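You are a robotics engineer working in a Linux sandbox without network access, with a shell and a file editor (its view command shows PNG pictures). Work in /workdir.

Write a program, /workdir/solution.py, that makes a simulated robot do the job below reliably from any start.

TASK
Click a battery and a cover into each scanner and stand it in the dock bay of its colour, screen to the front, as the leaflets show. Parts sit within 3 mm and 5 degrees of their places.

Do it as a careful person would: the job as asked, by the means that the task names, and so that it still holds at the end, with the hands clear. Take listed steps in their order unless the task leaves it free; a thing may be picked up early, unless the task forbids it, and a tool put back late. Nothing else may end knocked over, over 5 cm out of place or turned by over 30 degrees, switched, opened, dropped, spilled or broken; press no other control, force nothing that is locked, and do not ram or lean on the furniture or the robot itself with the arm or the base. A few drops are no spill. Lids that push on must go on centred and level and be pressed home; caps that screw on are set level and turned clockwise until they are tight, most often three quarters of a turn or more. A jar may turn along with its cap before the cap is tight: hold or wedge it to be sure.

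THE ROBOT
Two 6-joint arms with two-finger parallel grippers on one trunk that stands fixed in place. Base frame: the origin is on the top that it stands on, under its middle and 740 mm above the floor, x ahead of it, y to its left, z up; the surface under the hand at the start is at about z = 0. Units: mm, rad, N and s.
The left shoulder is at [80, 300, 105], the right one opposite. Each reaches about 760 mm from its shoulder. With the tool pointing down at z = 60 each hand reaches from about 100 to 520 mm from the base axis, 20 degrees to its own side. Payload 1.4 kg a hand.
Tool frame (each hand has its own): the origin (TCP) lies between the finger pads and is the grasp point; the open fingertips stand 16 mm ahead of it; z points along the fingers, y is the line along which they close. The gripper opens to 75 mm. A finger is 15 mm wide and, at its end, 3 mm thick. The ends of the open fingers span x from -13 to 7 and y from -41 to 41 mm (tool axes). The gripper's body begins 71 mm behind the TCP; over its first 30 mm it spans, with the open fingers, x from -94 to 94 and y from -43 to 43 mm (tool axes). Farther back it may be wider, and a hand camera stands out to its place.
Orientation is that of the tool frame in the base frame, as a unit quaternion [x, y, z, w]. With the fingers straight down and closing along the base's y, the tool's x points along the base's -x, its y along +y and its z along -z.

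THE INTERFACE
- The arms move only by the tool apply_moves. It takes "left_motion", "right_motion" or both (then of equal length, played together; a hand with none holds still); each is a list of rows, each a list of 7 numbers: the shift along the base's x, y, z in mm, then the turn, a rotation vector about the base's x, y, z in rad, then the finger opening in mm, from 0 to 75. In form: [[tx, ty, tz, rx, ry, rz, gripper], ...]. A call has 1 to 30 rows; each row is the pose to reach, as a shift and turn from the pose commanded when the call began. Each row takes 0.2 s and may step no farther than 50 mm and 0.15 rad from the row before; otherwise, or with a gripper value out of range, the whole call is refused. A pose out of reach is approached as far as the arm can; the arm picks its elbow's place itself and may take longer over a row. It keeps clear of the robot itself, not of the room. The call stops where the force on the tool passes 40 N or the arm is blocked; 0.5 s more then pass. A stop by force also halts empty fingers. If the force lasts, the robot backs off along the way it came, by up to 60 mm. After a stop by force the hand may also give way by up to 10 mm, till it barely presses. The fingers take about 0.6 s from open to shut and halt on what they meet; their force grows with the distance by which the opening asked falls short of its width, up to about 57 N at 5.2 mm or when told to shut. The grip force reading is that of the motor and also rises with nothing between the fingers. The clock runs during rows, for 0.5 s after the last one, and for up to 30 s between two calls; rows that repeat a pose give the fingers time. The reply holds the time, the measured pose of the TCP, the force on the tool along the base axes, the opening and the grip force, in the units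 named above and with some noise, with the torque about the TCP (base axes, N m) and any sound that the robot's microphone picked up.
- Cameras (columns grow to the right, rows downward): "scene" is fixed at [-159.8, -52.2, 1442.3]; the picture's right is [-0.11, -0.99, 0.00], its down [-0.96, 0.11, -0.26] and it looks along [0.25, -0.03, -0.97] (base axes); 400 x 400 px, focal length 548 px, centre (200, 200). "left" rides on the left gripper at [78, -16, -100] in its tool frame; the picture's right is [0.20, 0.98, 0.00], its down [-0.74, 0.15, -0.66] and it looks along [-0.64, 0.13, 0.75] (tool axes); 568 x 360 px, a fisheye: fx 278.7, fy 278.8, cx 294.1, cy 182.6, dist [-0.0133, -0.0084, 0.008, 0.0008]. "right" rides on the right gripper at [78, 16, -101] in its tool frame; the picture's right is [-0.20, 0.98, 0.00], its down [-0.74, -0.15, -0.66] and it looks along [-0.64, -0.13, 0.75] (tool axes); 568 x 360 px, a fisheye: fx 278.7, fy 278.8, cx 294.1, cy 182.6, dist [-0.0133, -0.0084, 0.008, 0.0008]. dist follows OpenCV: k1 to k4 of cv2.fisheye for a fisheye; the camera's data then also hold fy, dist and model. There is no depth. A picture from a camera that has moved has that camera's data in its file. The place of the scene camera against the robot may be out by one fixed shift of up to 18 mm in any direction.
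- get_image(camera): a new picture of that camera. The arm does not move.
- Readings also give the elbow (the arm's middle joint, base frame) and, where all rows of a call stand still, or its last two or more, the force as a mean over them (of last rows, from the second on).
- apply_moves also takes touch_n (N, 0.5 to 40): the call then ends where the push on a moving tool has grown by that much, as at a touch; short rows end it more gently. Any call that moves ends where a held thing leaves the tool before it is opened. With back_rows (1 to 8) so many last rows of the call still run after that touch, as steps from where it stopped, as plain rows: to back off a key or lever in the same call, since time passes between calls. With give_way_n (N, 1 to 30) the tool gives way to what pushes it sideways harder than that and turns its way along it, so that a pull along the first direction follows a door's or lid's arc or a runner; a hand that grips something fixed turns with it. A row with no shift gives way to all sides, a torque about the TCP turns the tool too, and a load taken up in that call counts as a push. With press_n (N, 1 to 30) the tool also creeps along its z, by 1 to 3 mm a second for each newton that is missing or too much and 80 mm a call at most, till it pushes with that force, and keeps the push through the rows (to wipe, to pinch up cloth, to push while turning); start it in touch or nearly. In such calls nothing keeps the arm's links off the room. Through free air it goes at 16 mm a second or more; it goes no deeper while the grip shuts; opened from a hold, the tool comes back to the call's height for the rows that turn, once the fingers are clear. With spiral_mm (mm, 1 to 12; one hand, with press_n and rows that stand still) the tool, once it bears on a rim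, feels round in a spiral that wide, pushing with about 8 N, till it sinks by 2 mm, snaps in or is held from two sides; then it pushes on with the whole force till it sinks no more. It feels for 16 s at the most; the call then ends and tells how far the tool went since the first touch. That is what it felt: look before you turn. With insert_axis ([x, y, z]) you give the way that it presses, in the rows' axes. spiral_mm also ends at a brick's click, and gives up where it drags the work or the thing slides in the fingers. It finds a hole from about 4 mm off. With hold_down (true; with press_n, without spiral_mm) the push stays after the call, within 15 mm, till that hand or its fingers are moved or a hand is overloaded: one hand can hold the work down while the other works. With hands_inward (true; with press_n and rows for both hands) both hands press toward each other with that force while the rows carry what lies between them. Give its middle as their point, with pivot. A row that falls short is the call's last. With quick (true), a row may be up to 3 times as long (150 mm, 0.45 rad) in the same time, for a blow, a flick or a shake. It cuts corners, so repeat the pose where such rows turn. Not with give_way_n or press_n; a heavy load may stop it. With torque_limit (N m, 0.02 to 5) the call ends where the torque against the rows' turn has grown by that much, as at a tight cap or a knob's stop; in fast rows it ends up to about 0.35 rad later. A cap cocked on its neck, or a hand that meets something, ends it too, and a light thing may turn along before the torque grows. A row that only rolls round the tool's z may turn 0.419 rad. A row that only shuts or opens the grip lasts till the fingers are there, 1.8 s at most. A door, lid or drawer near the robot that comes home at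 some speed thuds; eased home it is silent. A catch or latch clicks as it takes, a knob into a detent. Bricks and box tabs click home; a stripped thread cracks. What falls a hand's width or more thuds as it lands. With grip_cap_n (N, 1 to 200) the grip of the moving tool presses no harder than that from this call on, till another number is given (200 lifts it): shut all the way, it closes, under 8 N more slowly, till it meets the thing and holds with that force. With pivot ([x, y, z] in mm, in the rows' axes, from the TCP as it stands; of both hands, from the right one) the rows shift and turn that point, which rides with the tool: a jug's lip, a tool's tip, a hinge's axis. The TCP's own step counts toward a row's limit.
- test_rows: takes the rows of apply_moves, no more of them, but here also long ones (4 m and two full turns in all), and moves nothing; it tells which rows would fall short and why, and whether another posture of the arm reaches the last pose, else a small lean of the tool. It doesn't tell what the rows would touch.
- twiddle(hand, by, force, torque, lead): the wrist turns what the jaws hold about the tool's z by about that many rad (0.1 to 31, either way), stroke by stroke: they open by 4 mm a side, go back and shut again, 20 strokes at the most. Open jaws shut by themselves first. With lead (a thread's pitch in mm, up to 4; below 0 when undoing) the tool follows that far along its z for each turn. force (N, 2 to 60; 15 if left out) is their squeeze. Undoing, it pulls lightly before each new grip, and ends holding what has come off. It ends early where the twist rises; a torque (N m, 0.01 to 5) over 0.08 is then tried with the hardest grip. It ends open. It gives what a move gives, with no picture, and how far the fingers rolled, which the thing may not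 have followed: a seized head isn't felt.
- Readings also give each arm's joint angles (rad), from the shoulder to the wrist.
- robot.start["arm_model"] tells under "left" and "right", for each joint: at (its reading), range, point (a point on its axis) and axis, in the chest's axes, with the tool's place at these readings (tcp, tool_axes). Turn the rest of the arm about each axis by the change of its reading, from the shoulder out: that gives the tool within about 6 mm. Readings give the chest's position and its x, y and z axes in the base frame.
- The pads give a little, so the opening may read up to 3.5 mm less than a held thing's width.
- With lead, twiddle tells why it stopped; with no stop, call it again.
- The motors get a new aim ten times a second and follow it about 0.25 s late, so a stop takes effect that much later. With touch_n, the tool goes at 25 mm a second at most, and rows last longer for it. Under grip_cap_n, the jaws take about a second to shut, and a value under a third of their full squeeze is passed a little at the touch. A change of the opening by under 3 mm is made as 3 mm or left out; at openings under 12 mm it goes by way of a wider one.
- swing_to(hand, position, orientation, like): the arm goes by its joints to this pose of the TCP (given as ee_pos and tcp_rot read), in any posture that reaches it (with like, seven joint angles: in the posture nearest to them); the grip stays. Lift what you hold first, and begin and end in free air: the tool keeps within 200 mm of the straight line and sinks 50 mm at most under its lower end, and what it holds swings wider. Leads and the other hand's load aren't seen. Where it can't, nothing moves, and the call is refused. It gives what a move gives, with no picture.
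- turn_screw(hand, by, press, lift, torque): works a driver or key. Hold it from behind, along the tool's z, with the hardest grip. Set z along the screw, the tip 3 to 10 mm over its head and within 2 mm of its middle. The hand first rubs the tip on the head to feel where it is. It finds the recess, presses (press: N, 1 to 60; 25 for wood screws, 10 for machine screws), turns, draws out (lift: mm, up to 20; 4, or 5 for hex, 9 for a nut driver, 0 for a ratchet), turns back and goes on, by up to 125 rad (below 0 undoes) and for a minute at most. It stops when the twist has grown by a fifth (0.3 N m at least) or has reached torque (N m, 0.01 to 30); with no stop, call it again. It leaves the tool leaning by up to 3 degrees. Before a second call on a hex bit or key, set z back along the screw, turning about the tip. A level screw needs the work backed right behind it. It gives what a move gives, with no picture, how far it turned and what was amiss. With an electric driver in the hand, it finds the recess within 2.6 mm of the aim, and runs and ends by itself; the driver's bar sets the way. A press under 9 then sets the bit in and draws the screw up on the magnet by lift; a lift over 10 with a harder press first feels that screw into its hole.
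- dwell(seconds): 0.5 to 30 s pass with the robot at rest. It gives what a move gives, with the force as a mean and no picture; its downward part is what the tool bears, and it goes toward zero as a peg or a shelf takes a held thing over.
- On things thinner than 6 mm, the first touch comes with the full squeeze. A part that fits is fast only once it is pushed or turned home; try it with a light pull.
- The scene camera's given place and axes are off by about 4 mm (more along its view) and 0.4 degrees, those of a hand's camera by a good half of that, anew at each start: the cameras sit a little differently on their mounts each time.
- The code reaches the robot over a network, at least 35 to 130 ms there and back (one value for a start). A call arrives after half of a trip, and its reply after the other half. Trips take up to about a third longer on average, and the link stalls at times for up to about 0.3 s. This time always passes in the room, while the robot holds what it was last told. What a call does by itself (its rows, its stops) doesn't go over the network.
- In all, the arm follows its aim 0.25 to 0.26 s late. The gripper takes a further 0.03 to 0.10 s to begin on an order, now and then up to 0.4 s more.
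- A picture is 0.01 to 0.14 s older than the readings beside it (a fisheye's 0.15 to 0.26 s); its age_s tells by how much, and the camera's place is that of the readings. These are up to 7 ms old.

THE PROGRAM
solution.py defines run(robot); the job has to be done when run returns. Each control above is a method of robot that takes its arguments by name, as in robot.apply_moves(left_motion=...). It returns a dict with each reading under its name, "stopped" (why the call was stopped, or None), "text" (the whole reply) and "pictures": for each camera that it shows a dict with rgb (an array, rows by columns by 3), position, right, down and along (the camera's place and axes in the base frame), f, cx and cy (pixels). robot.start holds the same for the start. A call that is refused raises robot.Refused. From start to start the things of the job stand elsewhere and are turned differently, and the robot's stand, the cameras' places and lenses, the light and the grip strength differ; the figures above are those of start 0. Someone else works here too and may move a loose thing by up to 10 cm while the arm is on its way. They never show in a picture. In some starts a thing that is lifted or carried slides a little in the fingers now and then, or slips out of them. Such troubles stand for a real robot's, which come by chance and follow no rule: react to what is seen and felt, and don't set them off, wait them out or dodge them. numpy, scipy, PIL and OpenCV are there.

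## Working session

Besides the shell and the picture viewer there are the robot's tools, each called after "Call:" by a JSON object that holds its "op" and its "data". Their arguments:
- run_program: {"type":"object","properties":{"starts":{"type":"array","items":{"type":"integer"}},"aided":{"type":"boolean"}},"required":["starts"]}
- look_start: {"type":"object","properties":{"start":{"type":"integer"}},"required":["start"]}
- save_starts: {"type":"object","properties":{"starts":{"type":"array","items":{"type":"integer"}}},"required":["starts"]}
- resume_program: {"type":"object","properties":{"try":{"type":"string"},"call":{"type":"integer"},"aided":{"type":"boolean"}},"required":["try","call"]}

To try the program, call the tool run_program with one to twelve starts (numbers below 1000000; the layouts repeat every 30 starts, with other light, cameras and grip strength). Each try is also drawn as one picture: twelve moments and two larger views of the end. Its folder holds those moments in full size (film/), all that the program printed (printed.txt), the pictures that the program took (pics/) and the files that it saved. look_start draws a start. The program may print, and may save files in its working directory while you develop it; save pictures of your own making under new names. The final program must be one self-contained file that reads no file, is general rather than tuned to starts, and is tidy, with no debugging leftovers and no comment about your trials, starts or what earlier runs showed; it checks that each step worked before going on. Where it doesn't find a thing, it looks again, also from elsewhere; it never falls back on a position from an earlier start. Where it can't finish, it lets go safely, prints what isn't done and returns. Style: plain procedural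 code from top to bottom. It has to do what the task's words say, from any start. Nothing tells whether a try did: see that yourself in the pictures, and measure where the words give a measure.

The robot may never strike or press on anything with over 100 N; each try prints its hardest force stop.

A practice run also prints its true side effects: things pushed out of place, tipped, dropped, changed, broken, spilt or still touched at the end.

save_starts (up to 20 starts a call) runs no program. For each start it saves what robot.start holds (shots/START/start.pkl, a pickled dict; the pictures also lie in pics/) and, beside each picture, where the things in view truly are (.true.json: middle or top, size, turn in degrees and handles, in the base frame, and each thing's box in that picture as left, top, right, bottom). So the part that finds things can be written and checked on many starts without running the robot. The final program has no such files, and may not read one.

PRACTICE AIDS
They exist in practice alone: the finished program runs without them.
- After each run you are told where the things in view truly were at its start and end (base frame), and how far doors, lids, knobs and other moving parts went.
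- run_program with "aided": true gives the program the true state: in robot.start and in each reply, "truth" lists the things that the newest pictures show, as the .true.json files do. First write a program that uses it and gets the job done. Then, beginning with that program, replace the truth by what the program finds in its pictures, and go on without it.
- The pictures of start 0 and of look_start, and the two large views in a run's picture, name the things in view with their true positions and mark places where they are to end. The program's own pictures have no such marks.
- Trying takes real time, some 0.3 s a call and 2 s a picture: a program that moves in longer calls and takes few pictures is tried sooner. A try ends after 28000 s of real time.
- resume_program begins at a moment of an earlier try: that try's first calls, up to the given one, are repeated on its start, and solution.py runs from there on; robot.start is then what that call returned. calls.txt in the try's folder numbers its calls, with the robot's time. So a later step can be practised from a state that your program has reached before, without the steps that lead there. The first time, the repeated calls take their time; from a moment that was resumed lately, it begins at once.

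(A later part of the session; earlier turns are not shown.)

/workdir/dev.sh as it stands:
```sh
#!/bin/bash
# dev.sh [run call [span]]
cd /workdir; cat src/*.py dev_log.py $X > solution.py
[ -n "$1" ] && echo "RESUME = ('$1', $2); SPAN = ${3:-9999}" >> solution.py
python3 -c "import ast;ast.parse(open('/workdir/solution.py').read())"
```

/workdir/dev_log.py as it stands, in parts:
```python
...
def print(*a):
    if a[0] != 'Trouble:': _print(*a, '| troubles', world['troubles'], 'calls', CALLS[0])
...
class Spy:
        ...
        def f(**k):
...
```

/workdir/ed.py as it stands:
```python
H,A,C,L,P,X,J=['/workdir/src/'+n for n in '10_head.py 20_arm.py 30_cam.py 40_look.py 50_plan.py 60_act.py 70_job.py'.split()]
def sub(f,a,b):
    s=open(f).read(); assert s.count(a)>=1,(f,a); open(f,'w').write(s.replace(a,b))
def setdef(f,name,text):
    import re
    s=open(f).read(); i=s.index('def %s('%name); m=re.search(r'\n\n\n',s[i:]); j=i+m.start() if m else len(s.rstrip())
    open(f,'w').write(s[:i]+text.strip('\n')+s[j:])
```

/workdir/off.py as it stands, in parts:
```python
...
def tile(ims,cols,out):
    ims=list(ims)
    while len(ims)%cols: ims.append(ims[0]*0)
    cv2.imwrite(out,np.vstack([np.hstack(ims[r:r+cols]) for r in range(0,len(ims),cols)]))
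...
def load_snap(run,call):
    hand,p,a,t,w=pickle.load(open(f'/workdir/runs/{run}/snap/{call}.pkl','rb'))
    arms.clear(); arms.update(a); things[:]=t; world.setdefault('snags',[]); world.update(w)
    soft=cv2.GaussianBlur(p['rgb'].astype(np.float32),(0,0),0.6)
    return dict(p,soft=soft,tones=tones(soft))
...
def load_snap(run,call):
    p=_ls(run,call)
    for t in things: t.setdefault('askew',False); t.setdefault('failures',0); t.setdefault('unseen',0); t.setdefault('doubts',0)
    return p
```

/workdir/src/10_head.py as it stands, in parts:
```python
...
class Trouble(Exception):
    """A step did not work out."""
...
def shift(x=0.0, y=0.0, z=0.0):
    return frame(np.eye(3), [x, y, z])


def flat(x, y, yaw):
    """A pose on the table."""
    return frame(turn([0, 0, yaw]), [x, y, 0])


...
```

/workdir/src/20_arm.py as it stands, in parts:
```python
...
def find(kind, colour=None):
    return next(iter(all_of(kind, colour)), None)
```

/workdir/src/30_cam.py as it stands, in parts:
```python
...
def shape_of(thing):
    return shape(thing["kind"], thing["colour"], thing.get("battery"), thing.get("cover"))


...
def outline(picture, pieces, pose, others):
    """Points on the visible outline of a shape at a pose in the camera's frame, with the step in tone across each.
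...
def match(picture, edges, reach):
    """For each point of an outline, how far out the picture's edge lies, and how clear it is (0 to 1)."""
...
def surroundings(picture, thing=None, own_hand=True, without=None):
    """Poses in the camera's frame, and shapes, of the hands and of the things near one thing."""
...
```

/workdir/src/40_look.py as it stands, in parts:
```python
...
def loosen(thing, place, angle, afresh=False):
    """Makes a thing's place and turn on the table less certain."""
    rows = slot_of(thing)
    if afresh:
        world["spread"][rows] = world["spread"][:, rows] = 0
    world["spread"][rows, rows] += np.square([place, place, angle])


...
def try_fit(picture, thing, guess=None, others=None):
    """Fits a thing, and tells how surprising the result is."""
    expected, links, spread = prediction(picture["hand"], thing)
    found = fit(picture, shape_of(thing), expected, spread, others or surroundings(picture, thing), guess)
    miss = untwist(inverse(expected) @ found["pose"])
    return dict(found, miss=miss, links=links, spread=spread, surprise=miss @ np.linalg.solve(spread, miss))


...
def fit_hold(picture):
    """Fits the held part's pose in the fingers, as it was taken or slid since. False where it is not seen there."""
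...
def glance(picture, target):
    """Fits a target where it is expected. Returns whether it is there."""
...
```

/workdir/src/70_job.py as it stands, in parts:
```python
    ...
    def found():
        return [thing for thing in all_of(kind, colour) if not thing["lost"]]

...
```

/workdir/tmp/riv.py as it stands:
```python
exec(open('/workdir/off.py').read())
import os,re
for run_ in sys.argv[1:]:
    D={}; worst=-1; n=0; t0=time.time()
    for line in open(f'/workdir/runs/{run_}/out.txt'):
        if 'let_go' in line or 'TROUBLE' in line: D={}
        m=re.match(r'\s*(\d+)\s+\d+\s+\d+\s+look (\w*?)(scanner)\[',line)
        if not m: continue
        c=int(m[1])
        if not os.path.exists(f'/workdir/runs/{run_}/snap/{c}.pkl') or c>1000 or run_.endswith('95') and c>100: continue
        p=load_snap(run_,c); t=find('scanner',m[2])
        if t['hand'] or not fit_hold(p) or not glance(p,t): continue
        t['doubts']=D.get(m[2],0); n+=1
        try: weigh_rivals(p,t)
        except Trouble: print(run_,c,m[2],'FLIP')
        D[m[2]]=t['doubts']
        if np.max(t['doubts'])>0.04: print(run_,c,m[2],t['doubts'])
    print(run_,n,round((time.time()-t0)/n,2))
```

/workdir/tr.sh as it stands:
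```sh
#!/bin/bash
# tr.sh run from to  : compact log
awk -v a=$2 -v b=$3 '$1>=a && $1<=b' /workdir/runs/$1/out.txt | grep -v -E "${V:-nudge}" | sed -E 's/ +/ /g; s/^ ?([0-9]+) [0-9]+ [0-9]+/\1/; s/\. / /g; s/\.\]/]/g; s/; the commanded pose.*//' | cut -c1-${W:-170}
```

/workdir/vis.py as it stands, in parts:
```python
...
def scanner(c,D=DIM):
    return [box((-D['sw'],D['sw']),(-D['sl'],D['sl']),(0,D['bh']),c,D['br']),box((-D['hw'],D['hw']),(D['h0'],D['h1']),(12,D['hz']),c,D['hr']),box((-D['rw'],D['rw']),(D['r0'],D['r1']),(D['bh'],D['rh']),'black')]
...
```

```bash
cd /workdir && cat > tmp/riv2.py <<'EOF'
exec(open('/workdir/off.py').read())
ims=[]
for run_,c,col in (('034_start102',133,'red'),('034_start111',280,'yellow'),('034_start113',653,'blue')):
    p=load_snap(run_,c); t=find('scanner',col); fit_hold(p); glance(p,t)
    keep=[x for x in things if x is t or x['hand']]
    for yaw in (0,np.pi):
        t2=dict(t,pose=t['pose']@flat(0,0,yaw)); f=try_fit(p,t2,others=surroundings(p,t)); print(c,yaw,f['quality'],f['share'],f['miss'])
        o=outline(p,shape_of(t),f['pose'],surroundings(p,t)); print(np.bincount(o['owner']))
        im=cv2.resize((255*(p['rgb']/255.)**.7).astype(np.uint8),None,fx=2,fy=2,interpolation=cv2.INTER_CUBIC)
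        ff,q=match(p,o,2)
        for uv,a,b in zip(o['pixels'],ff,q): cv2.circle(im,tuple(((uv+.5)*8-2).astype(int)),6,(0,255,0) if abs(a)<1 and b>.5 else (255,0,255),-1,cv2.LINE_AA,2)
        ims.append(np.ascontiguousarray(im[::-1,::-1,::-1][180:,280:860]))
tile([ims[i] for i in (0,2,4,1,3,5)],3,'/workdir/tmp/a.png')
EOF
python3 tmp/riv2.py
```

```text
133 0 0.8012258311619564 0.2967479674796748 [-0.02 -0.04  0.09 -0.    0.   -0.  ]
[35 22  0 16]
133 3.141592653589793 0.993944810117994 0.24675324675324675 [ 0.02  0.04  0.17  0.   -0.   -0.  ]
[35 22]
280 0 0.7142857142857142 0.3699186991869919 [-0.01 -0.05  0.18 -0.    0.    0.  ]
[50 25  0 16]
280 3.141592653589793 1.0 0.3246753246753247 [ 0.01  0.05  0.18  0.   -0.    0.  ]
[50 25]
653 0 0.7345831958310945 0.36585365853658536 [-0.03 -0.01  0.    0.   -0.    0.  ]
[50 24  0 16]
653 3.141592653589793 1.0 0.3203463203463203 [ 0.03  0.01  0.02 -0.    0.    0.  ]
[50 24]
```

View /workdir/tmp/a.png

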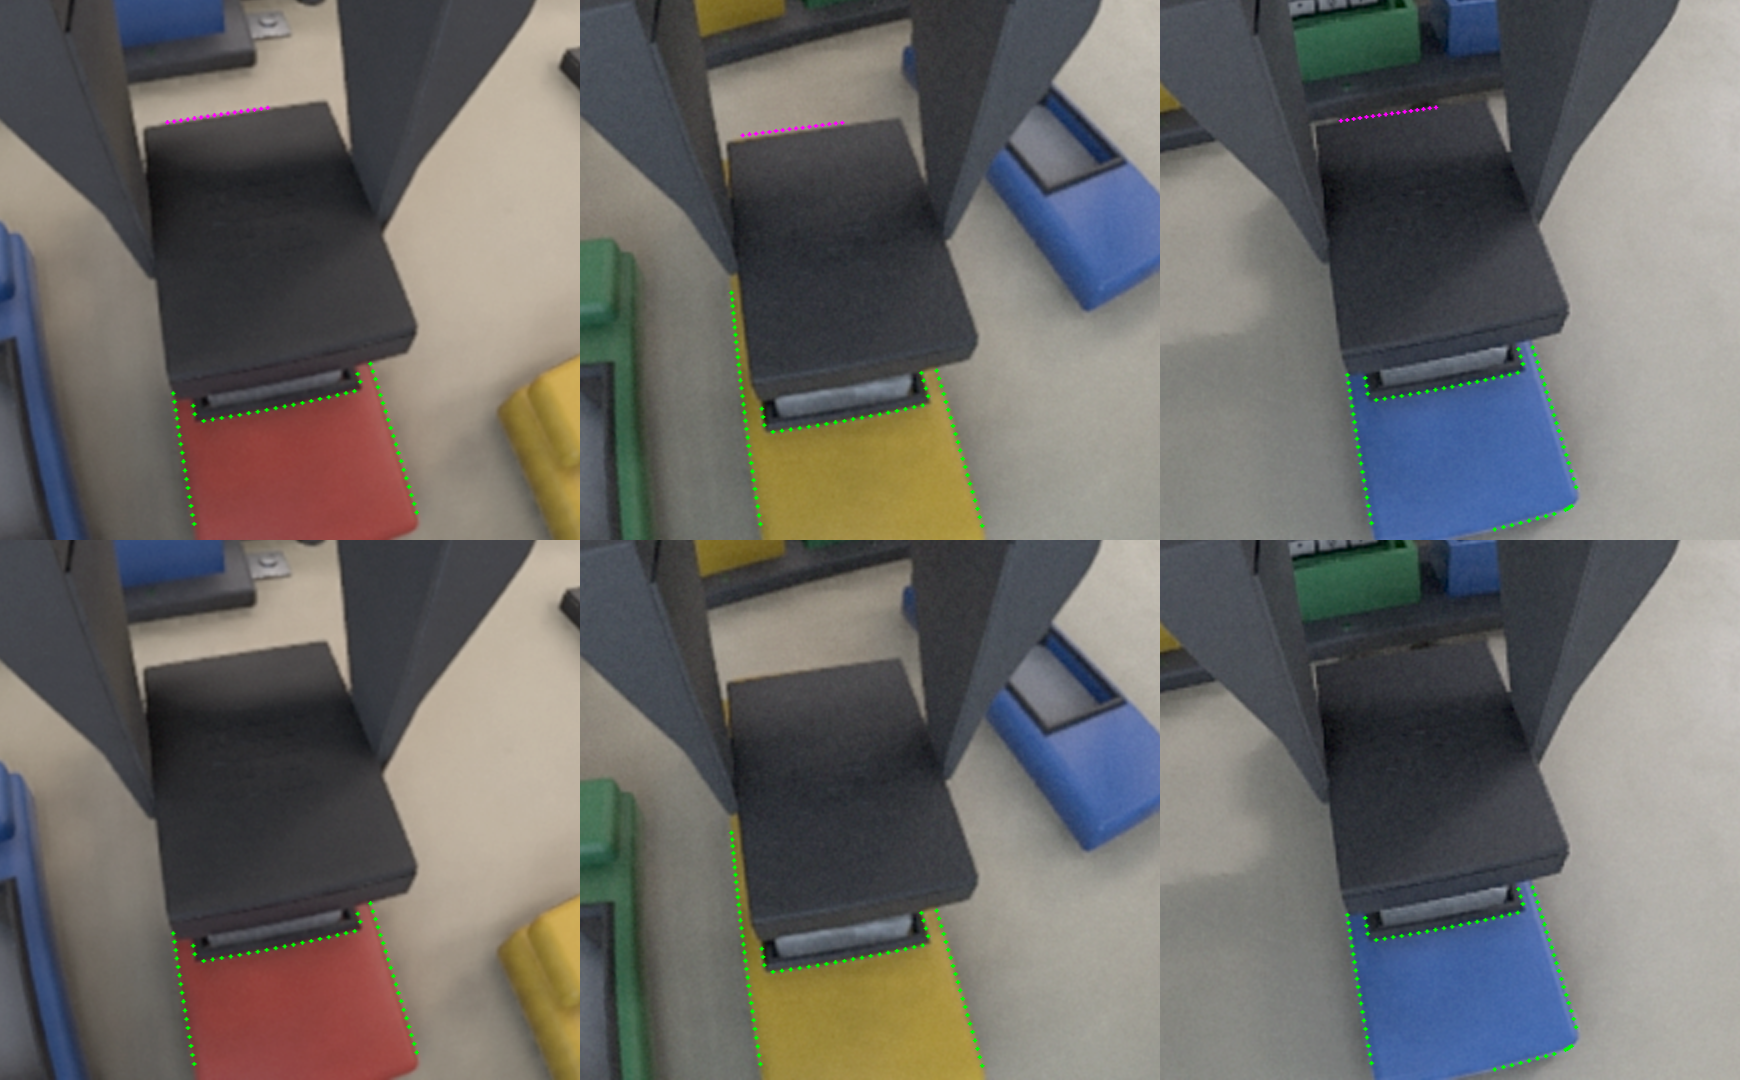

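```bash
cd /workdir && python3 - <<'EOF'
exec(open('ed.py').read())
setdef(L,'weigh_rivals','''
def weigh_rivals(picture, scanner):
    """From afar a scanner may be mistaken end for end, or lengthwise. Adds up what close looks say for such poses."""
    poses = scanner["pose"] @ np.array([shift(y=along) for along in (0, -20, -10, 10, 20)] + [flat(0, 0, np.pi)])
    others = surroundings(picture, scanner)
    fits = [try_fit(picture, dict(scanner, pose=pose), others=others) for pose in poses]
    lead = np.array([found["quality"] - fits[0]["quality"] - 0.02 for found in fits])
    if fits[0]["share"] > 0.45:
        scanner["doubts"] = np.maximum(scanner["doubts"] + np.minimum(lead, 0.07), -0.2)
    if np.max(scanner["doubts"]) > 0.12:
        scanner.update(pose=poses[scanner["doubts"].argmax()], doubts=0)
        loosen(scanner, 6, 0.03, afresh=True)
        raise Trouble("the scanner lies otherwise than it seemed")
''')
EOF
(python3 tmp/riv.py 034_start95 034_start100 034_start101 034_start102 034_start103 034_start104 > tmp/f1.txt &  python3 tmp/riv.py 034_start106 034_start107 034_start108 034_start110 034_start111 034_start113 > tmp/f2.txt; wait); cat tmp/f1.txt tmp/f2.txt; V='nudge|look|hold' W=150 ./tr.sh 034_start108 270 300;  V='nudge|look|hold' W=150 ./tr.sh 034_start107 640 680
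```

```text
034_start95 51 red [-0.02 -0.2  -0.2  -0.2  -0.2   0.05]
034_start95 77 red FLIP
034_start95 79 red [-0.02 -0.2   0.06 -0.18 -0.2   0.07]
034_start95 86 red FLIP
034_start95 92 red [-0.02 -0.19 -0.16 -0.18 -0.2   0.07]
034_start95 99 red FLIP
034_start95 9 0.38
034_start100 117 0.35
034_start101 98 0.38
034_start102 82 0.36
034_start103 83 0.41
034_start104 92 0.43
034_start106 93 0.4
034_start107 104 0.43
034_start108 91 0.37
034_start110 83 0.44
034_start111 86 0.44
034_start113 86 0.41
273 survey right 10 -> 10 yCC missing 0
273 servo right cover[ 130 -181] fn 3
279 servo right cover[ 130 -181] fn 1.5
283 close_on right cover[ 130 -181] 52
286 fit_part right cover[ 129 -181] yellowscanner[259 -19]
286 go_to right [261 -19 68]
286 park left
286 TROUBLE no clear way for the right hand
286 truth s(460,69,87 89/90) s(259,-20,14 -90/0) s(297,87,14 103/0) s(279,-133,14 -91/0) b(259,-20,19 -90/0) c(130,-182,42 -107/0) b(188,197,9 -107/0)
286 recover
289 fit_part right cover[ 128 -181] yellowscanner[259 -19]
289 go_to right [261 -19 68]
291 servo right yellowscanner[259 -19] fn 3
293 servo right yellowscanner[259 -19] fn 0.7
641 fetch cover bluescanner[260 1]
641 move cover[ 144 -379] arr arr
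641 pick_up right cover[ 144 -379] way2.9
641 go_to right [ 167 -386 63]
645 survey right 6 -> 6 C missing 0
645 servo right cover[ 144 -379] fn 3
650 servo right cover[ 144 -379] fn 1.5
654 close_on right cover[ 144 -379] 52
657 put_down right [ 290 -210 0]
657 go_to right [ 270 -198 56] [.]
657 park left
660 park left
660 TROUBLE no clear way for the right hand
660 truth s(460,68,87 90/90) s(463,-19,87 90/92) s(461,-105,87 91/90) s(260,1,14 -90/0) b(466,-105,87 91/90) c(474,-19,87 90/92) b(468,-19,87 90/92) c
660 recover
663 lay_aside right
663 put_down right [ 200 -420 0]
663 go_to right [ 220 -408 56] [.]
666 survey right 6 -> 6 missing 0
668 let_go right 66
672 fetch cover bluescanner[260 1]
672 pick_up right cover[ 198 -420] way0.0
672 go_to right [ 199 -419 62]
677 survey right 6 -> 6 C missing 0
677 servo right cover[ 198 -420] fn 3
680 servo right cover[ 199 -420] fn 1.5
```

```bash
cd /workdir && cat src/20_arm.py
```

```text
# ---------------------------------------------------------------- arms

def ask(control, **arguments):
    """Calls the robot, and counts the clicks that it hears."""
    try:
        reply = getattr(world["robot"], control)(**arguments)
    except world["robot"].Refused as refusal:
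        raise Trouble("the robot refused: %s" % refusal)
    heard = reply["text"].partition("heard:")[2]
    world["clicks"] += "snap" in heard or "click" in heard
    return reply


def set_up_arm(hand, start):
    """Notes an arm's joints and camera, and how uncertain its readings are."""
    model = start["arm_model"][hand]
    chest = frame(np.transpose(start["chest axes"]), start["chest position"])
    axis = np.array(model["axis"])[JOINTS] @ chest[:3, :3].T
    tool = frame(Rotation.from_matrix(np.transpose(model["tool_axes"])).as_matrix(), model["tcp"])
    arm = arms[hand] = {
        "at": np.array(model["at"])[JOINTS], "range": np.array(model["range"])[JOINTS],
        "point": apply(chest, np.array(model["point"])[JOINTS]), "axis": axis / np.linalg.norm(axis, axis=1)[:, None],
        "tool": chest @ tool, "first": 15 * HANDS.index(hand), "bias": np.zeros(15), "play": np.zeros(6),
        "lag": np.zeros(6), "opening": 75.0, "gap": start[hand + "_finger_gap"], "held": None}
    arm["square"] = arm["at"] * [0, 1, 1, 1, 0, 0] + [0, 0, 0, 0, np.pi / 2, 0]
    arm["q"] = read_joints(hand, read_pose(hand, start))
    arm["stated mount"] = arm["mount"] = inverse(read_pose(hand, start)) @ camera_pose(start["pictures"][hand])
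    arm["mount spread"] = np.diag(np.square([2, 2, 2, 0.003, 0.003, 0.003]))
    causes = np.diag(np.r_[MISREAD, SLOP, 2.5, 2.5, 2.5])
    causes[12:, :6] = -jacobian(hand, arm["q"])[:3] * MISREAD
    world["spread"][arm["first"]:, arm["first"]:][:15, :15] = causes @ causes.T
    tools, points, axes = chain(hand, arm["square"])
    arm["plane"] = tools[0], points[0], axes[0]


def read_pose(hand, reply):
    return frame(Rotation.from_quat(reply[hand + "_tcp_rot"]).as_matrix(), reply[hand + "_ee_pos"])


def standing(hand):
    """How far the whole arm stands from where its readings put it."""
    return shift(*arms[hand]["bias"][12:])


def read_joints(hand, pose):
    return joints_for(hand, standing(hand) @ pose, exact=True)


def chain(hand, q):
    """Tool poses, points on the joints and joint axes for rows of joint angles."""
    arm, q = arms[hand], np.atleast_2d(q)
    pose, points, axes = np.tile(standing(hand), (len(q), 1, 1)), [], []
    for j, (point, axis) in enumerate(zip(arm["point"], arm["axis"])):
        points.append(pose[:, :3, :3] @ point + pose[:, :3, 3])
        axes.append(pose[:, :3, :3] @ axis)
        rotation = turn(np.outer(q[:, j] - arm["at"][j], axis))
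        pose = pose @ frame(rotation, point - rotation @ point)
    return pose @ arm["tool"], np.stack(points, 1), np.stack(axes, 1)


def jacobian(hand, q, place=None):
    """How a point that rides on the tool shifts, and how it turns, with each joint."""
    tools, points, axes = chain(hand, q)
    place = tools[0, :3, 3] if place is None else place
    return np.vstack([np.cross(axes[0], place - points[0]).T, axes[0].T])


def joints_for(hand, poses, exact=False):
    """Joint angles, elbow up, for one tool pose or many; nan where the arm is too short."""
    arm = arms[hand]
    tool, point, axis = arm["plane"] if "plane" in arm else [part[0] for part in chain(hand, arm["square"])]
    wrist = point[4] + axis[4] * ((point[5] - point[4]) @ axis[4])
    motion = inverse(standing(hand)) @ np.reshape(poses, (-1, 4, 4)) @ inverse(tool)
    reach = apply(motion, [wrist])[:, 0] - point[0]
    bearing = np.arctan2(reach[:, 1], reach[:, 0])
    lean = Rotation.from_matrix(tool[:3, :3] @ np.diag([-1.0, 1, -1]))
    rest = Rotation.from_rotvec(np.outer(-bearing, [0, 0, 1])) * Rotation.from_matrix(motion[:, :3, :3])
    pitch, sway, roll = (lean.inv() * rest * lean).as_euler("YXZ").T
    shoulder, elbow, knuckle, wrist = [complex(*(p - point[0])[::2]) for p in (point[1], point[2], point[3], wrist)]
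    aim = np.hypot(reach[:, 0], reach[:, 1]) + 1j * reach[:, 2] - (wrist - knuckle) * np.exp(-1j * pitch) - shoulder
    upper, lower = elbow - shoulder, knuckle - elbow
    cosine = (abs(upper) ** 2 + abs(aim) ** 2 - abs(lower) ** 2) / (2 * abs(upper) * abs(aim))
    raised = abs(upper) * np.exp(1j * (np.angle(aim) + np.arccos(np.clip(cosine, -1, 1))))
    first, second = np.angle(upper / raised), np.angle(lower / (aim - raised))
    q = arm["square"] + np.c_[bearing * np.sign(axis[0, 2]), first, second - first, pitch - second,
                              sway * np.sign(axis[4, 0]), roll * np.sign(axis[5, 2])]
    q[np.abs(cosine) > 1] = np.nan
    if np.ndim(poses) > 2:
        return q
    if exact and not np.isnan(q).any():
        now = chain(hand, q)[0][0]
        miss = np.r_[poses[:3, 3] - now[:3, 3], untwist(poses @ inverse(now))[3:]]
        q += np.linalg.lstsq(jacobian(hand, q), miss, rcond=1e-6)[0]
    return q[0]


def offset(hand):
    """What has to be added to the joint readings to give the true angles."""
    return arms[hand]["bias"][:6] + arms[hand]["bias"][6:12] - arms[hand]["lag"]


def true_joints(hand):
    return arms[hand]["q"] + offset(hand)


def tool_pose(hand):
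    return chain(hand, true_joints(hand))[0][0]


def joint_room(hand, q):
    """How far true joint angles stay from the nearest stop."""
    low, high = arms[hand]["range"].T + offset(hand)
    return np.nan_to_num(np.minimum(q - low, high - q).min(-1), nan=-1.0)


# ---------------------------------------------------------------- clearance

def hand_balls(hand, opening):
    """Balls (x, y, z, radius) in the tool frame that fill the hand. The first eight are the fingers' ends."""
    ends = [(5, 1.5, 14, 2), (-5, 1.5, 14, 2), (4, 2.5, 4, 3), (-14, 2, 4, 3)]
    finger = [(3, 3.5, -9, 4), (-10, 3, -6, 4), (-23, 2, -8, 4), (0, 6, -26, 7), (-36, 3, -26, 7), (-4, 11, -48, 12),
              (-30, 8, -48, 11), (-58, 6, -48, 10), (-88, 11, -62, 13), (-4, 11, -64, 13), (-46, 11, -64, 13)]
    balls = [(x, s * (opening / 2 + y), z, r) for part in (ends, finger) for s in (-1, 1) for x, y, z, r in part]
    balls += [(x, y, -80, 15) for x in (-15, -78) for y in (-32, 0, 32)]
    camera = [(80, -16, -100, 15), (83, -19, -111, 15), (52, -12, -106, 9), (20, -8, -110, 9)]
    balls += [(x, y * SIDE[hand], z, r) for x, y, z, r in camera]
    return np.array(balls + [(-45, 0, z, 33) for z in (-100, -135, -170, -205)], float)


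def arm_balls(hand, q, opening):
    """Centres (rows of q, balls, 3) and radii of the balls that fill the hand and then the forearm."""
    tools, points, _ = chain(hand, q)
    balls = hand_balls(hand, opening)
    links = [points[:, 4]] + [points[:, 2] + (points[:, 3] - points[:, 2]) * t for t in np.linspace(1, 0, 6)]
    centres = np.concatenate([apply(tools, balls[:, :3]), np.stack(links, 1)], 1)
    return centres, np.r_[balls[:, 3], 48, 44, [38] * 5], tools, points


def load_balls(kind):
    """Balls that fill a part, in its own frame."""
    width, length, height = SIZE[kind]
    r = height / 2 if kind != "scanner" else 9
    balls = [(x, y, r, r) for x in np.linspace(r - width / 2, width / 2 - r, 3)
             for y in np.linspace(r - length / 2, length / 2 - r, int(length / 16) + 1)]
    if kind == "scanner":
        balls += [(x, y, 22, 10) for x in (-17, 17) for y in (-27, 0, 27, 62)]
    return np.array(balls, float)


def boxes(thing):
    """Middles and half sizes of the boxes that fill a thing, in its own frame."""
    if thing["kind"] == "dock":
        return [((0, 0, 6), (200, 35, 6)), ((0, 0, 20), (168, 18, 20))]
    if thing["kind"] == "scanner":
        back = [((0, 0, 16), (26, 36, 16))] if thing.get("battery") else []
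        return [((0, 0, 9.5), (28, 75, 9.5)), ((0, 60, 14), (26, 15, 14))] + back
    half = np.divide(SIZE[thing["kind"]], 2)
    return [((0, 0, half[2]), half)]


def blocks(skip=()):
    """Pose of the middle and half size of the boxes that fill all that stands on the table."""
    found = [(shift(*foot_of(hand)), np.array([36, 100, 6])) for hand in HANDS]
    for thing in things:
        if not thing["hand"] and not thing["lost"] and not any(thing is other for other in skip):
            found += [(thing["pose"] @ shift(*middle), np.array(half)) for middle, half in boxes(thing)]
    return found


def block_distance(points, pose, half):
    out = np.abs(apply(inverse(pose), points)) - half
    return np.linalg.norm(np.maximum(out, 0), axis=-1) + np.minimum(out.max(-1), 0)


def line_distance(points, first, last):
    first, last = np.asarray(first, float)[..., None, :], np.asarray(last, float)[..., None, :]
    along = np.clip(((points - first) * (last - first)).sum(-1) / ((last - first) ** 2).sum(-1), 0, 1)
    return np.linalg.norm(points - first - along[..., None] * (last - first), axis=-1)


def leaflet_distance(points):
    """Distance from the leaflets, which lean back behind the dock. Till the dock is found, a cautious guess."""
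    dock = find("dock")
    foot = dock["pose"][0, 3] + 25 if dock else 440
    return np.maximum((foot + 0.36 * points[..., 2] - points[..., 0]) * 0.94, points[..., 2] - 275)


def wall_y():
    """How far left the arms may go, as the bench stands against a wall. Till the dock is found, a cautious guess."""
    dock = find("dock")
    return max(dock["pose"][1, 3] + 570, 415) if dock else 415


def trunk_distance(points):
    foot = line_distance(points, [0, 0, -40], [0, 0, 35]) - 57
    return np.minimum(foot, line_distance(points, [0, 0, 0], [0, 0, 700]) - 24)


def foot_of(hand):
    """The middle of the plate on which an arm stands."""
    return arms[hand]["point"][0] * [1, 1, 0]


def own_room(hand, q):
    """For rows of true joint angles, the least room between the hand and the arms' bases, its upper arm and the trunk.

    The robot itself keeps clear of these, but goes by its readings and by the open hand.
    """
    balls, rooms = hand_balls(hand, 75), []
    for angles, spare in ((q, 14), (q - offset(hand), 8)):
        tools, points, _ = chain(hand, angles)
        centres = apply(tools, balls[:, :3])
        gaps = [line_distance(centres, points[:, 1], points[:, 2]) - 47, trunk_distance(centres)]
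        shoulders = points[:, 1:2] - [0, 0, 4], foot_of(OTHER[hand]) + [10, 0, 100]
        gaps += [np.linalg.norm(centres - shoulder, axis=-1) - 51 for shoulder in shoulders]
        gaps += [block_distance(centres, standing(name) @ shift(*foot_of(name)), [42, 97, 63]) for name in HANDS]
        rooms.append((np.min(gaps, 0) - balls[:, 3]).min(1) + spare)
    return np.minimum(*rooms)


def clearance(hand, q, opening, load=None, skip=(), partner=True):
    """Least room round the arm, and round a load (kind, pose in the tool frame), for rows of true joint angles."""
    centres, radii, tools, _ = arm_balls(hand, q, opening)
    room = np.minimum((centres[:, 8:, 2] - radii[8:]).min(1), own_room(hand, q))
    if load:
        balls = load_balls(load[0])
        carried = apply(tools @ load[1], balls[:, :3])
        aside = np.minimum(block_distance(carried, shift(*foot_of(hand)), [45, 97, 110]), carried[..., 2])
        room = np.minimum(room, (aside - balls[:, 3]).min(1))
        centres, radii = np.concatenate([centres, carried], 1), np.r_[radii, balls[:, 3]]
    gaps = [trunk_distance(centres), leaflet_distance(centres), wall_y() - centres[..., 1]]
    gaps += [block_distance(centres, pose, half) for pose, half in blocks(skip)]
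    if partner:
        others, sizes, _, joints = arm_balls(OTHER[hand], true_joints(OTHER[hand]), arms[OTHER[hand]]["gap"])
        others, held = others[0], arms[OTHER[hand]]["held"]
        if held:
            balls = load_balls(held["kind"])
            others, sizes = np.vstack([others, apply(held["pose"], balls[:, :3])]), np.r_[sizes, balls[:, 3]]
        gaps.append((np.linalg.norm(centres[:, :, None] - others, axis=-1) - sizes).min(-1))
        gaps.append(line_distance(centres, joints[0, 1], joints[0, 2]) - 45)
    return np.minimum(room, (np.min(gaps, 0) - radii).min(1))


def load_of(hand):
    """The kind and the pose in the tool frame of what a hand holds, or None."""
    held = arms[hand]["held"]
    return held and (held["kind"], held["grip"])


# ---------------------------------------------------------------- motion

def fade(hand, keep):
    """Lets go of a share of what is known about how the joints give."""
    rows = arms[hand]["first"] + 6 + np.arange(6)
    arms[hand]["bias"][6:12] *= keep
    world["spread"][rows] *= keep[:, None]
    world["spread"][:, rows] *= keep
    world["spread"][rows, rows] += (1 - keep ** 2) * SLOP ** 2


def note_joints(hand, q, commanded=0.0, plan=None):
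    """Takes in a new reading. Tracks how far each joint's aim leads its motor, and its link lags behind that."""
    arm = arms[hand]
    if np.isnan(q).any():
        return
    moved, run = q - arm["q"], np.zeros(6)
    track = q if plan is None else plan + np.linspace(0, 1, len(plan) + 1)[1:, None] * (q - plan[-1])
    for step in np.diff(np.vstack([arm["q"], track]), axis=0):
        arm["lag"], run = np.clip(arm["lag"] + step, -LASH, LASH), np.clip(run + step / 0.02, -1, 1)
    arm["q"], arm["play"] = q, arm["play"] + commanded - moved
    if plan is not None:
        free = np.clip(arm["play"] + run ** 2 * (np.sign(run) * PLAY - arm["play"]), -PLAY, PLAY)
        trust = PLAY * max(1, np.linalg.norm(moved) / 0.25)
        arm["play"] += np.clip(free - arm["play"], -trust, trust)
    fade(hand, np.exp(-np.linalg.norm(moved) / 0.4 - np.minimum(np.abs(moved), 0.005) * 20))
    if arm["held"]:
        arm["held"]["pose"] = tool_pose(hand) @ arm["held"]["grip"]


def rows_for(hand, aims):
    """Rows of apply_moves that take the joints' aims through these values."""
    arm = arms[hand]
    tools = chain(hand, np.vstack([arm["q"] + arm["play"], aims]))[0]
    turns = Rotation.from_matrix(tools[:, :3, :3] @ tools[0, :3, :3].T).as_rotvec()
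    for last, spin in zip(turns, turns[1:]):
        if np.linalg.norm(spin - last) > np.pi:
            spin *= 1 - 2 * np.pi / np.linalg.norm(spin)
    return np.c_[tools[:, :3, 3] - tools[0, :3, 3], turns, np.full(len(turns), arm["opening"])][1:].tolist()


def strides(hand, path):
    """How far the tool shifts, and how far it turns, from each row of joint angles to the next."""
    tools = chain(hand, path)[0]
    turned = Rotation.from_matrix(tools[1:, :3, :3] @ np.swapaxes(tools[:-1, :3, :3], 1, 2)).magnitude()
    return np.array([np.linalg.norm(np.diff(tools[:, :3, 3], axis=0), axis=1), turned])


def command(hand, aims, plan=None):
    """One call of apply_moves. plan holds where the motors are expected on the way, if they move freely."""
    arm = arms[hand]
    before = arm["q"] + arm["play"]
    aims = np.vstack([before, aims])
    long = np.flatnonzero(np.maximum(*strides(hand, aims) / [[47], [0.14]]) > 1)
    aims = np.insert(aims, long + 1, (aims[long] + aims[long + 1]) / 2, axis=0)[1:]
    reply = ask("apply_moves", **{hand + "_motion": rows_for(hand, aims)})
    short = "out of reach" in reply["text"]
    plan = None if reply["stopped"] or short else plan
    note_joints(hand, read_joints(hand, read_pose(hand, reply)), aims[-1] - before, plan)
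    arm["gap"], arm["force"] = reply[hand + "_finger_gap"], np.array(reply[hand + "_contact_force"])
    if short and np.abs(arm["play"]).max() > 0.04:
        reply["stopped"] = reply["stopped"] or "the pose is out of reach"
    if reply["stopped"]:
        arm["play"] = np.zeros(6)
    if arm["held"] and arm["gap"] < arm["held"]["width"] - 12:
        reply["stopped"] = "the %s slipped out of the fingers" % arm["held"]["kind"]
        lose(arm["held"])
    return reply


def relax(hand):
    """Takes back any push."""
    arm = arms[hand]
    spare = arm["play"] - np.clip(arm["play"], -PLAY, PLAY)
    if (np.abs(spare) > PLAY).any():
        steps = np.linspace(0, 1, int(np.abs(spare).max() / 0.025) + 2)[1:, None]
        fade(hand, np.full(6, 1 - min(1, np.abs(spare).max() / 0.08)))
        command(hand, arm["q"] + arm["play"] - steps * spare)


def follow(hand, path, speed=40.0, rest=2, free=True):
    """Runs along rows of true joint angles, so many mm a row. Each aim leads its joint by friction and backlash."""
    arm = arms[hand]
    relax(hand)
    path = np.vstack([true_joints(hand), path])
    length = np.r_[0, np.cumsum(np.maximum(*strides(hand, path) / [[speed], [min(0.1, speed / 250)]]) + 1e-6)]
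    steps = np.linspace(0, length[-1], int(np.ceil(length[-1])) + 1)
    path = np.transpose([np.interp(steps, length, column) for column in path.T]) - offset(hand)
    reply, lead, lag, motors, aims = None, arm["play"], arm["lag"], [], []
    for last, q in zip(path, path[1:]):
        share, way = np.clip(np.abs(q - last) / 0.002, 0, 1), np.sign(q - last)
        lead, lag = lead + share * (way * PLAY - lead), lag + share * (way * LASH - lag)
        motors.append(q + lag - arm["lag"])
        aims.append(motors[-1] + lead)
    for some in np.array_split(np.arange(len(aims)), len(aims) // 24 + 1):
        some = np.r_[some, [-1] * rest] if some[-1] == len(aims) - 1 else some
        reply = command(hand, np.array(aims)[some], np.array(motors)[some] if free else None)
        if reply["stopped"]:
            break
    return reply


def straight(hand, first, last, step=12.0):
    """True joint angles along the straight line between two tool poses, without the first."""
    spin = untwist(last @ inverse(first))[3:]
    count = int(max(np.linalg.norm(last[:3, 3] - first[:3, 3]) / step, np.linalg.norm(spin) / 0.1)) + 1
    t = np.linspace(0, 1, count + 1)[1:, None]
    q = joints_for(hand, frame(turn(t * spin) @ first[:3, :3], first[:3, 3] + t * (last[:3, 3] - first[:3, 3])))
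    q[-1] = joints_for(hand, last, exact=True)
    return q


def checked(reply):
    if reply["stopped"]:
        raise Trouble("the move was stopped: " + reply["stopped"])
    return reply


def slide(hand, goal, speed=12.0, free=True):
    """Goes straight to a tool pose nearby."""
    path = straight(hand, tool_pose(hand), goal, step=5.0)
    if joint_room(hand, path).min() < min(0.015, joint_room(hand, true_joints(hand)) - 0.002):
        raise Trouble("a pose is out of reach")
    return follow(hand, path, speed, free=free)


def miss_of(hand, goal, point):
    """How far a point of the tool, and the tool's turn, are from where a pose puts them."""
    here = tool_pose(hand)
    return np.r_[apply(goal, [point])[0] - apply(here, [point])[0], untwist(goal @ inverse(here))[3:]]


def nudge(hand, goal, within, point, matters):
    """Works toward a pose nearby. Joints stick and slip, so it moves only those that are worth their jitter."""
    arm = arms[hand]
    choices = np.array(list(product((0, 1), repeat=6)))[1:]
    loose = np.outer([-0.8, 0.8], PLAY)
    for _ in range(6):
        miss, before = matters * miss_of(hand, goal, point), arm["q"]
        if np.linalg.norm(miss) < within:
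            return
        if np.abs(arm["play"]).max() > 0.06:
            raise Trouble("the %s arm is held up" % hand)
        rates = matters[:, None] * jacobian(hand, true_joints(hand), apply(tool_pose(hand), [point])[0])
        steps = np.linalg.pinv(rates * choices[:, None], 1e-6) @ miss
        best = (np.square(steps @ rates.T - miss).sum(1) + choices @ np.square(JITTER * rates).sum(0)).argmin()
        way = np.sign(steps[best]) * choices[best]
        side = (way > 0).astype(int), np.arange(6)
        loose = np.array([np.minimum(loose[0], arm["play"]), np.maximum(loose[1], arm["play"])])
        moving = steps[best] + loose[side] + way * LASH - arm["lag"]
        resting = 0.4 * arm["play"] + 0.6 * loose.mean(0)
        checked(command(hand, [before + np.where(way, moving, resting)] * 2))
        stuck = (arm["q"] - before) * way < JITTER / 2
        loose[side] = np.where(way, arm["play"] + way * JITTER * stuck, loose[side])


def push(hand, goal, force):
    """Adds a downward force at the fingertips, and steers them toward a tool pose meanwhile."""
    arm, q = arms[hand], true_joints(hand)
    step = -jacobian(hand, q, apply(tool_pose(hand), [TIPS])[0])[2] * force / STIFFNESS
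    bending = arm["first"] + 6 + np.arange(6)
    world["spread"][bending, bending] += np.square(0.2 * step)
    step += 0.7 * (joints_for(hand, shift(z=tool_pose(hand)[2, 3] - goal[2, 3]) @ goal, exact=True) - q)
    return command(hand, arm["q"] + arm["play"] + np.outer([0.25, 0.5, 0.75, 1, 1], np.nan_to_num(step)))


def swing(first, last):
    """Rows that take all joints evenly from one posture to another."""
    count = int(np.abs(last - first).max() / 0.035) + 1
    return first + np.linspace(0, 1, count + 1)[1:, None] * (last - first)


def ways(hand, goal):
    """Paths to a tool pose, the plainest first: up, across by the joints, and down."""
    here, q = tool_pose(hand), true_joints(hand)
    middle = np.array([0, 0.1, 1.25, 1.1, np.pi / 2, 0])
    for height in (0, 85, 110, 140, 190)[int(apart(here, goal) > 80):]:
        ends = [shift(z=max(0, height - pose[2, 3])) @ pose for pose in (here, goal)]
        up, down = straight(hand, here, ends[0]), straight(hand, goal, ends[1])[::-1]
        up, down = np.vstack([q, up]), np.vstack([down, joints_for(hand, goal, exact=True)])
        up = up[np.minimum.accumulate(joint_room(hand, up)) > min(0.03, joint_room(hand, q) - 0.001)]
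        down = down[np.minimum.accumulate(joint_room(hand, down[::-1]))[::-1] > 0.01]
        if not len(up) or not len(down):
            continue
        yield np.vstack([up, swing(up[-1], down[0]), down])
        across = straight(hand, chain(hand, up[-1])[0][0], chain(hand, down[0])[0][0])
        if joint_room(hand, across).min() > 0.02 and np.abs(np.diff(np.vstack([up[-1], across]), axis=0)).max() < 0.3:
            yield np.vstack([up, across, down])
        for share in (0.5, 0.0, 1.0) if height > 110 else ():
            between = up[-1] + share * (down[0] - up[-1])
            via = np.r_[between[0], middle[1:5], between[5]]
            yield np.vstack([up, swing(up[-1], via), swing(via, down[0]), down])


def plan_way(hand, goal, skip=()):
    """The first path that keeps clear of everything and that the robot accepts, or None.

    A path may begin and end with little room, but should soon gain more. A load is carried low, in case it slips.
    """
    second_best = []
    for path in ways(hand, goal):
        room = clearance(hand, path, max(arms[hand]["gap"], arms[hand]["opening"]), load_of(hand), skip)
        places = chain(hand, path)[0][:, :3, 3]
        need = np.min([room[end] - 1.5 + 0.1 * np.linalg.norm(places - places[end], axis=1) for end in (0, -1)], 0)
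        if places[:, 2].min() < min(places[0, 2], places[-1, 2], 60) - 3 or (room < np.minimum(need, 6)).any():
            continue
        fault = np.maximum(np.minimum(need, 14) - room, 0).sum()
        fault += max(places[:, 2].max() - 200, 0) if arms[hand]["held"] else 0
        if fault:
            second_best.append((fault, path))
        elif accepted(hand, path):
            return path
    second_best.sort(key=lambda way: way[0])
    return next((path for _, path in second_best[:4] if accepted(hand, path)), None)


def accepted(hand, path):
    """Whether the robot says that it can follow a path."""
    aims = path[np.linspace(0, len(path) - 1, min(len(path), 24)).round().astype(int)] - offset(hand)
    reply = ask("test_rows", **{hand + "_motion": rows_for(hand, aims)})
    return not any("fall short" in key for key in reply)


def run_along(hand, path):
    if path is None:
        raise Trouble("no clear way for the %s hand" % hand)
    checked(follow(hand, path, 26.0 if arms[hand]["held"] else 38.0))


def set_fingers(hand, opening):
    arm = arms[hand]
    arm["opening"] = float(opening)
    return command(hand, [arm["q"] + arm["play"]] * 4)


def all_of(kind, colour=None):
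    return [thing for thing in things if (thing["kind"], thing["colour"]) == (kind, colour)]


def find(kind, colour=None):
    return next(iter(all_of(kind, colour)), None)
```

```bash
cd /workdir && ./dev.sh && python3 -c "import ast;ast.parse(open('solution.py').read())" && awk 'length>120' src/*.py
```

```text
(no output)
```

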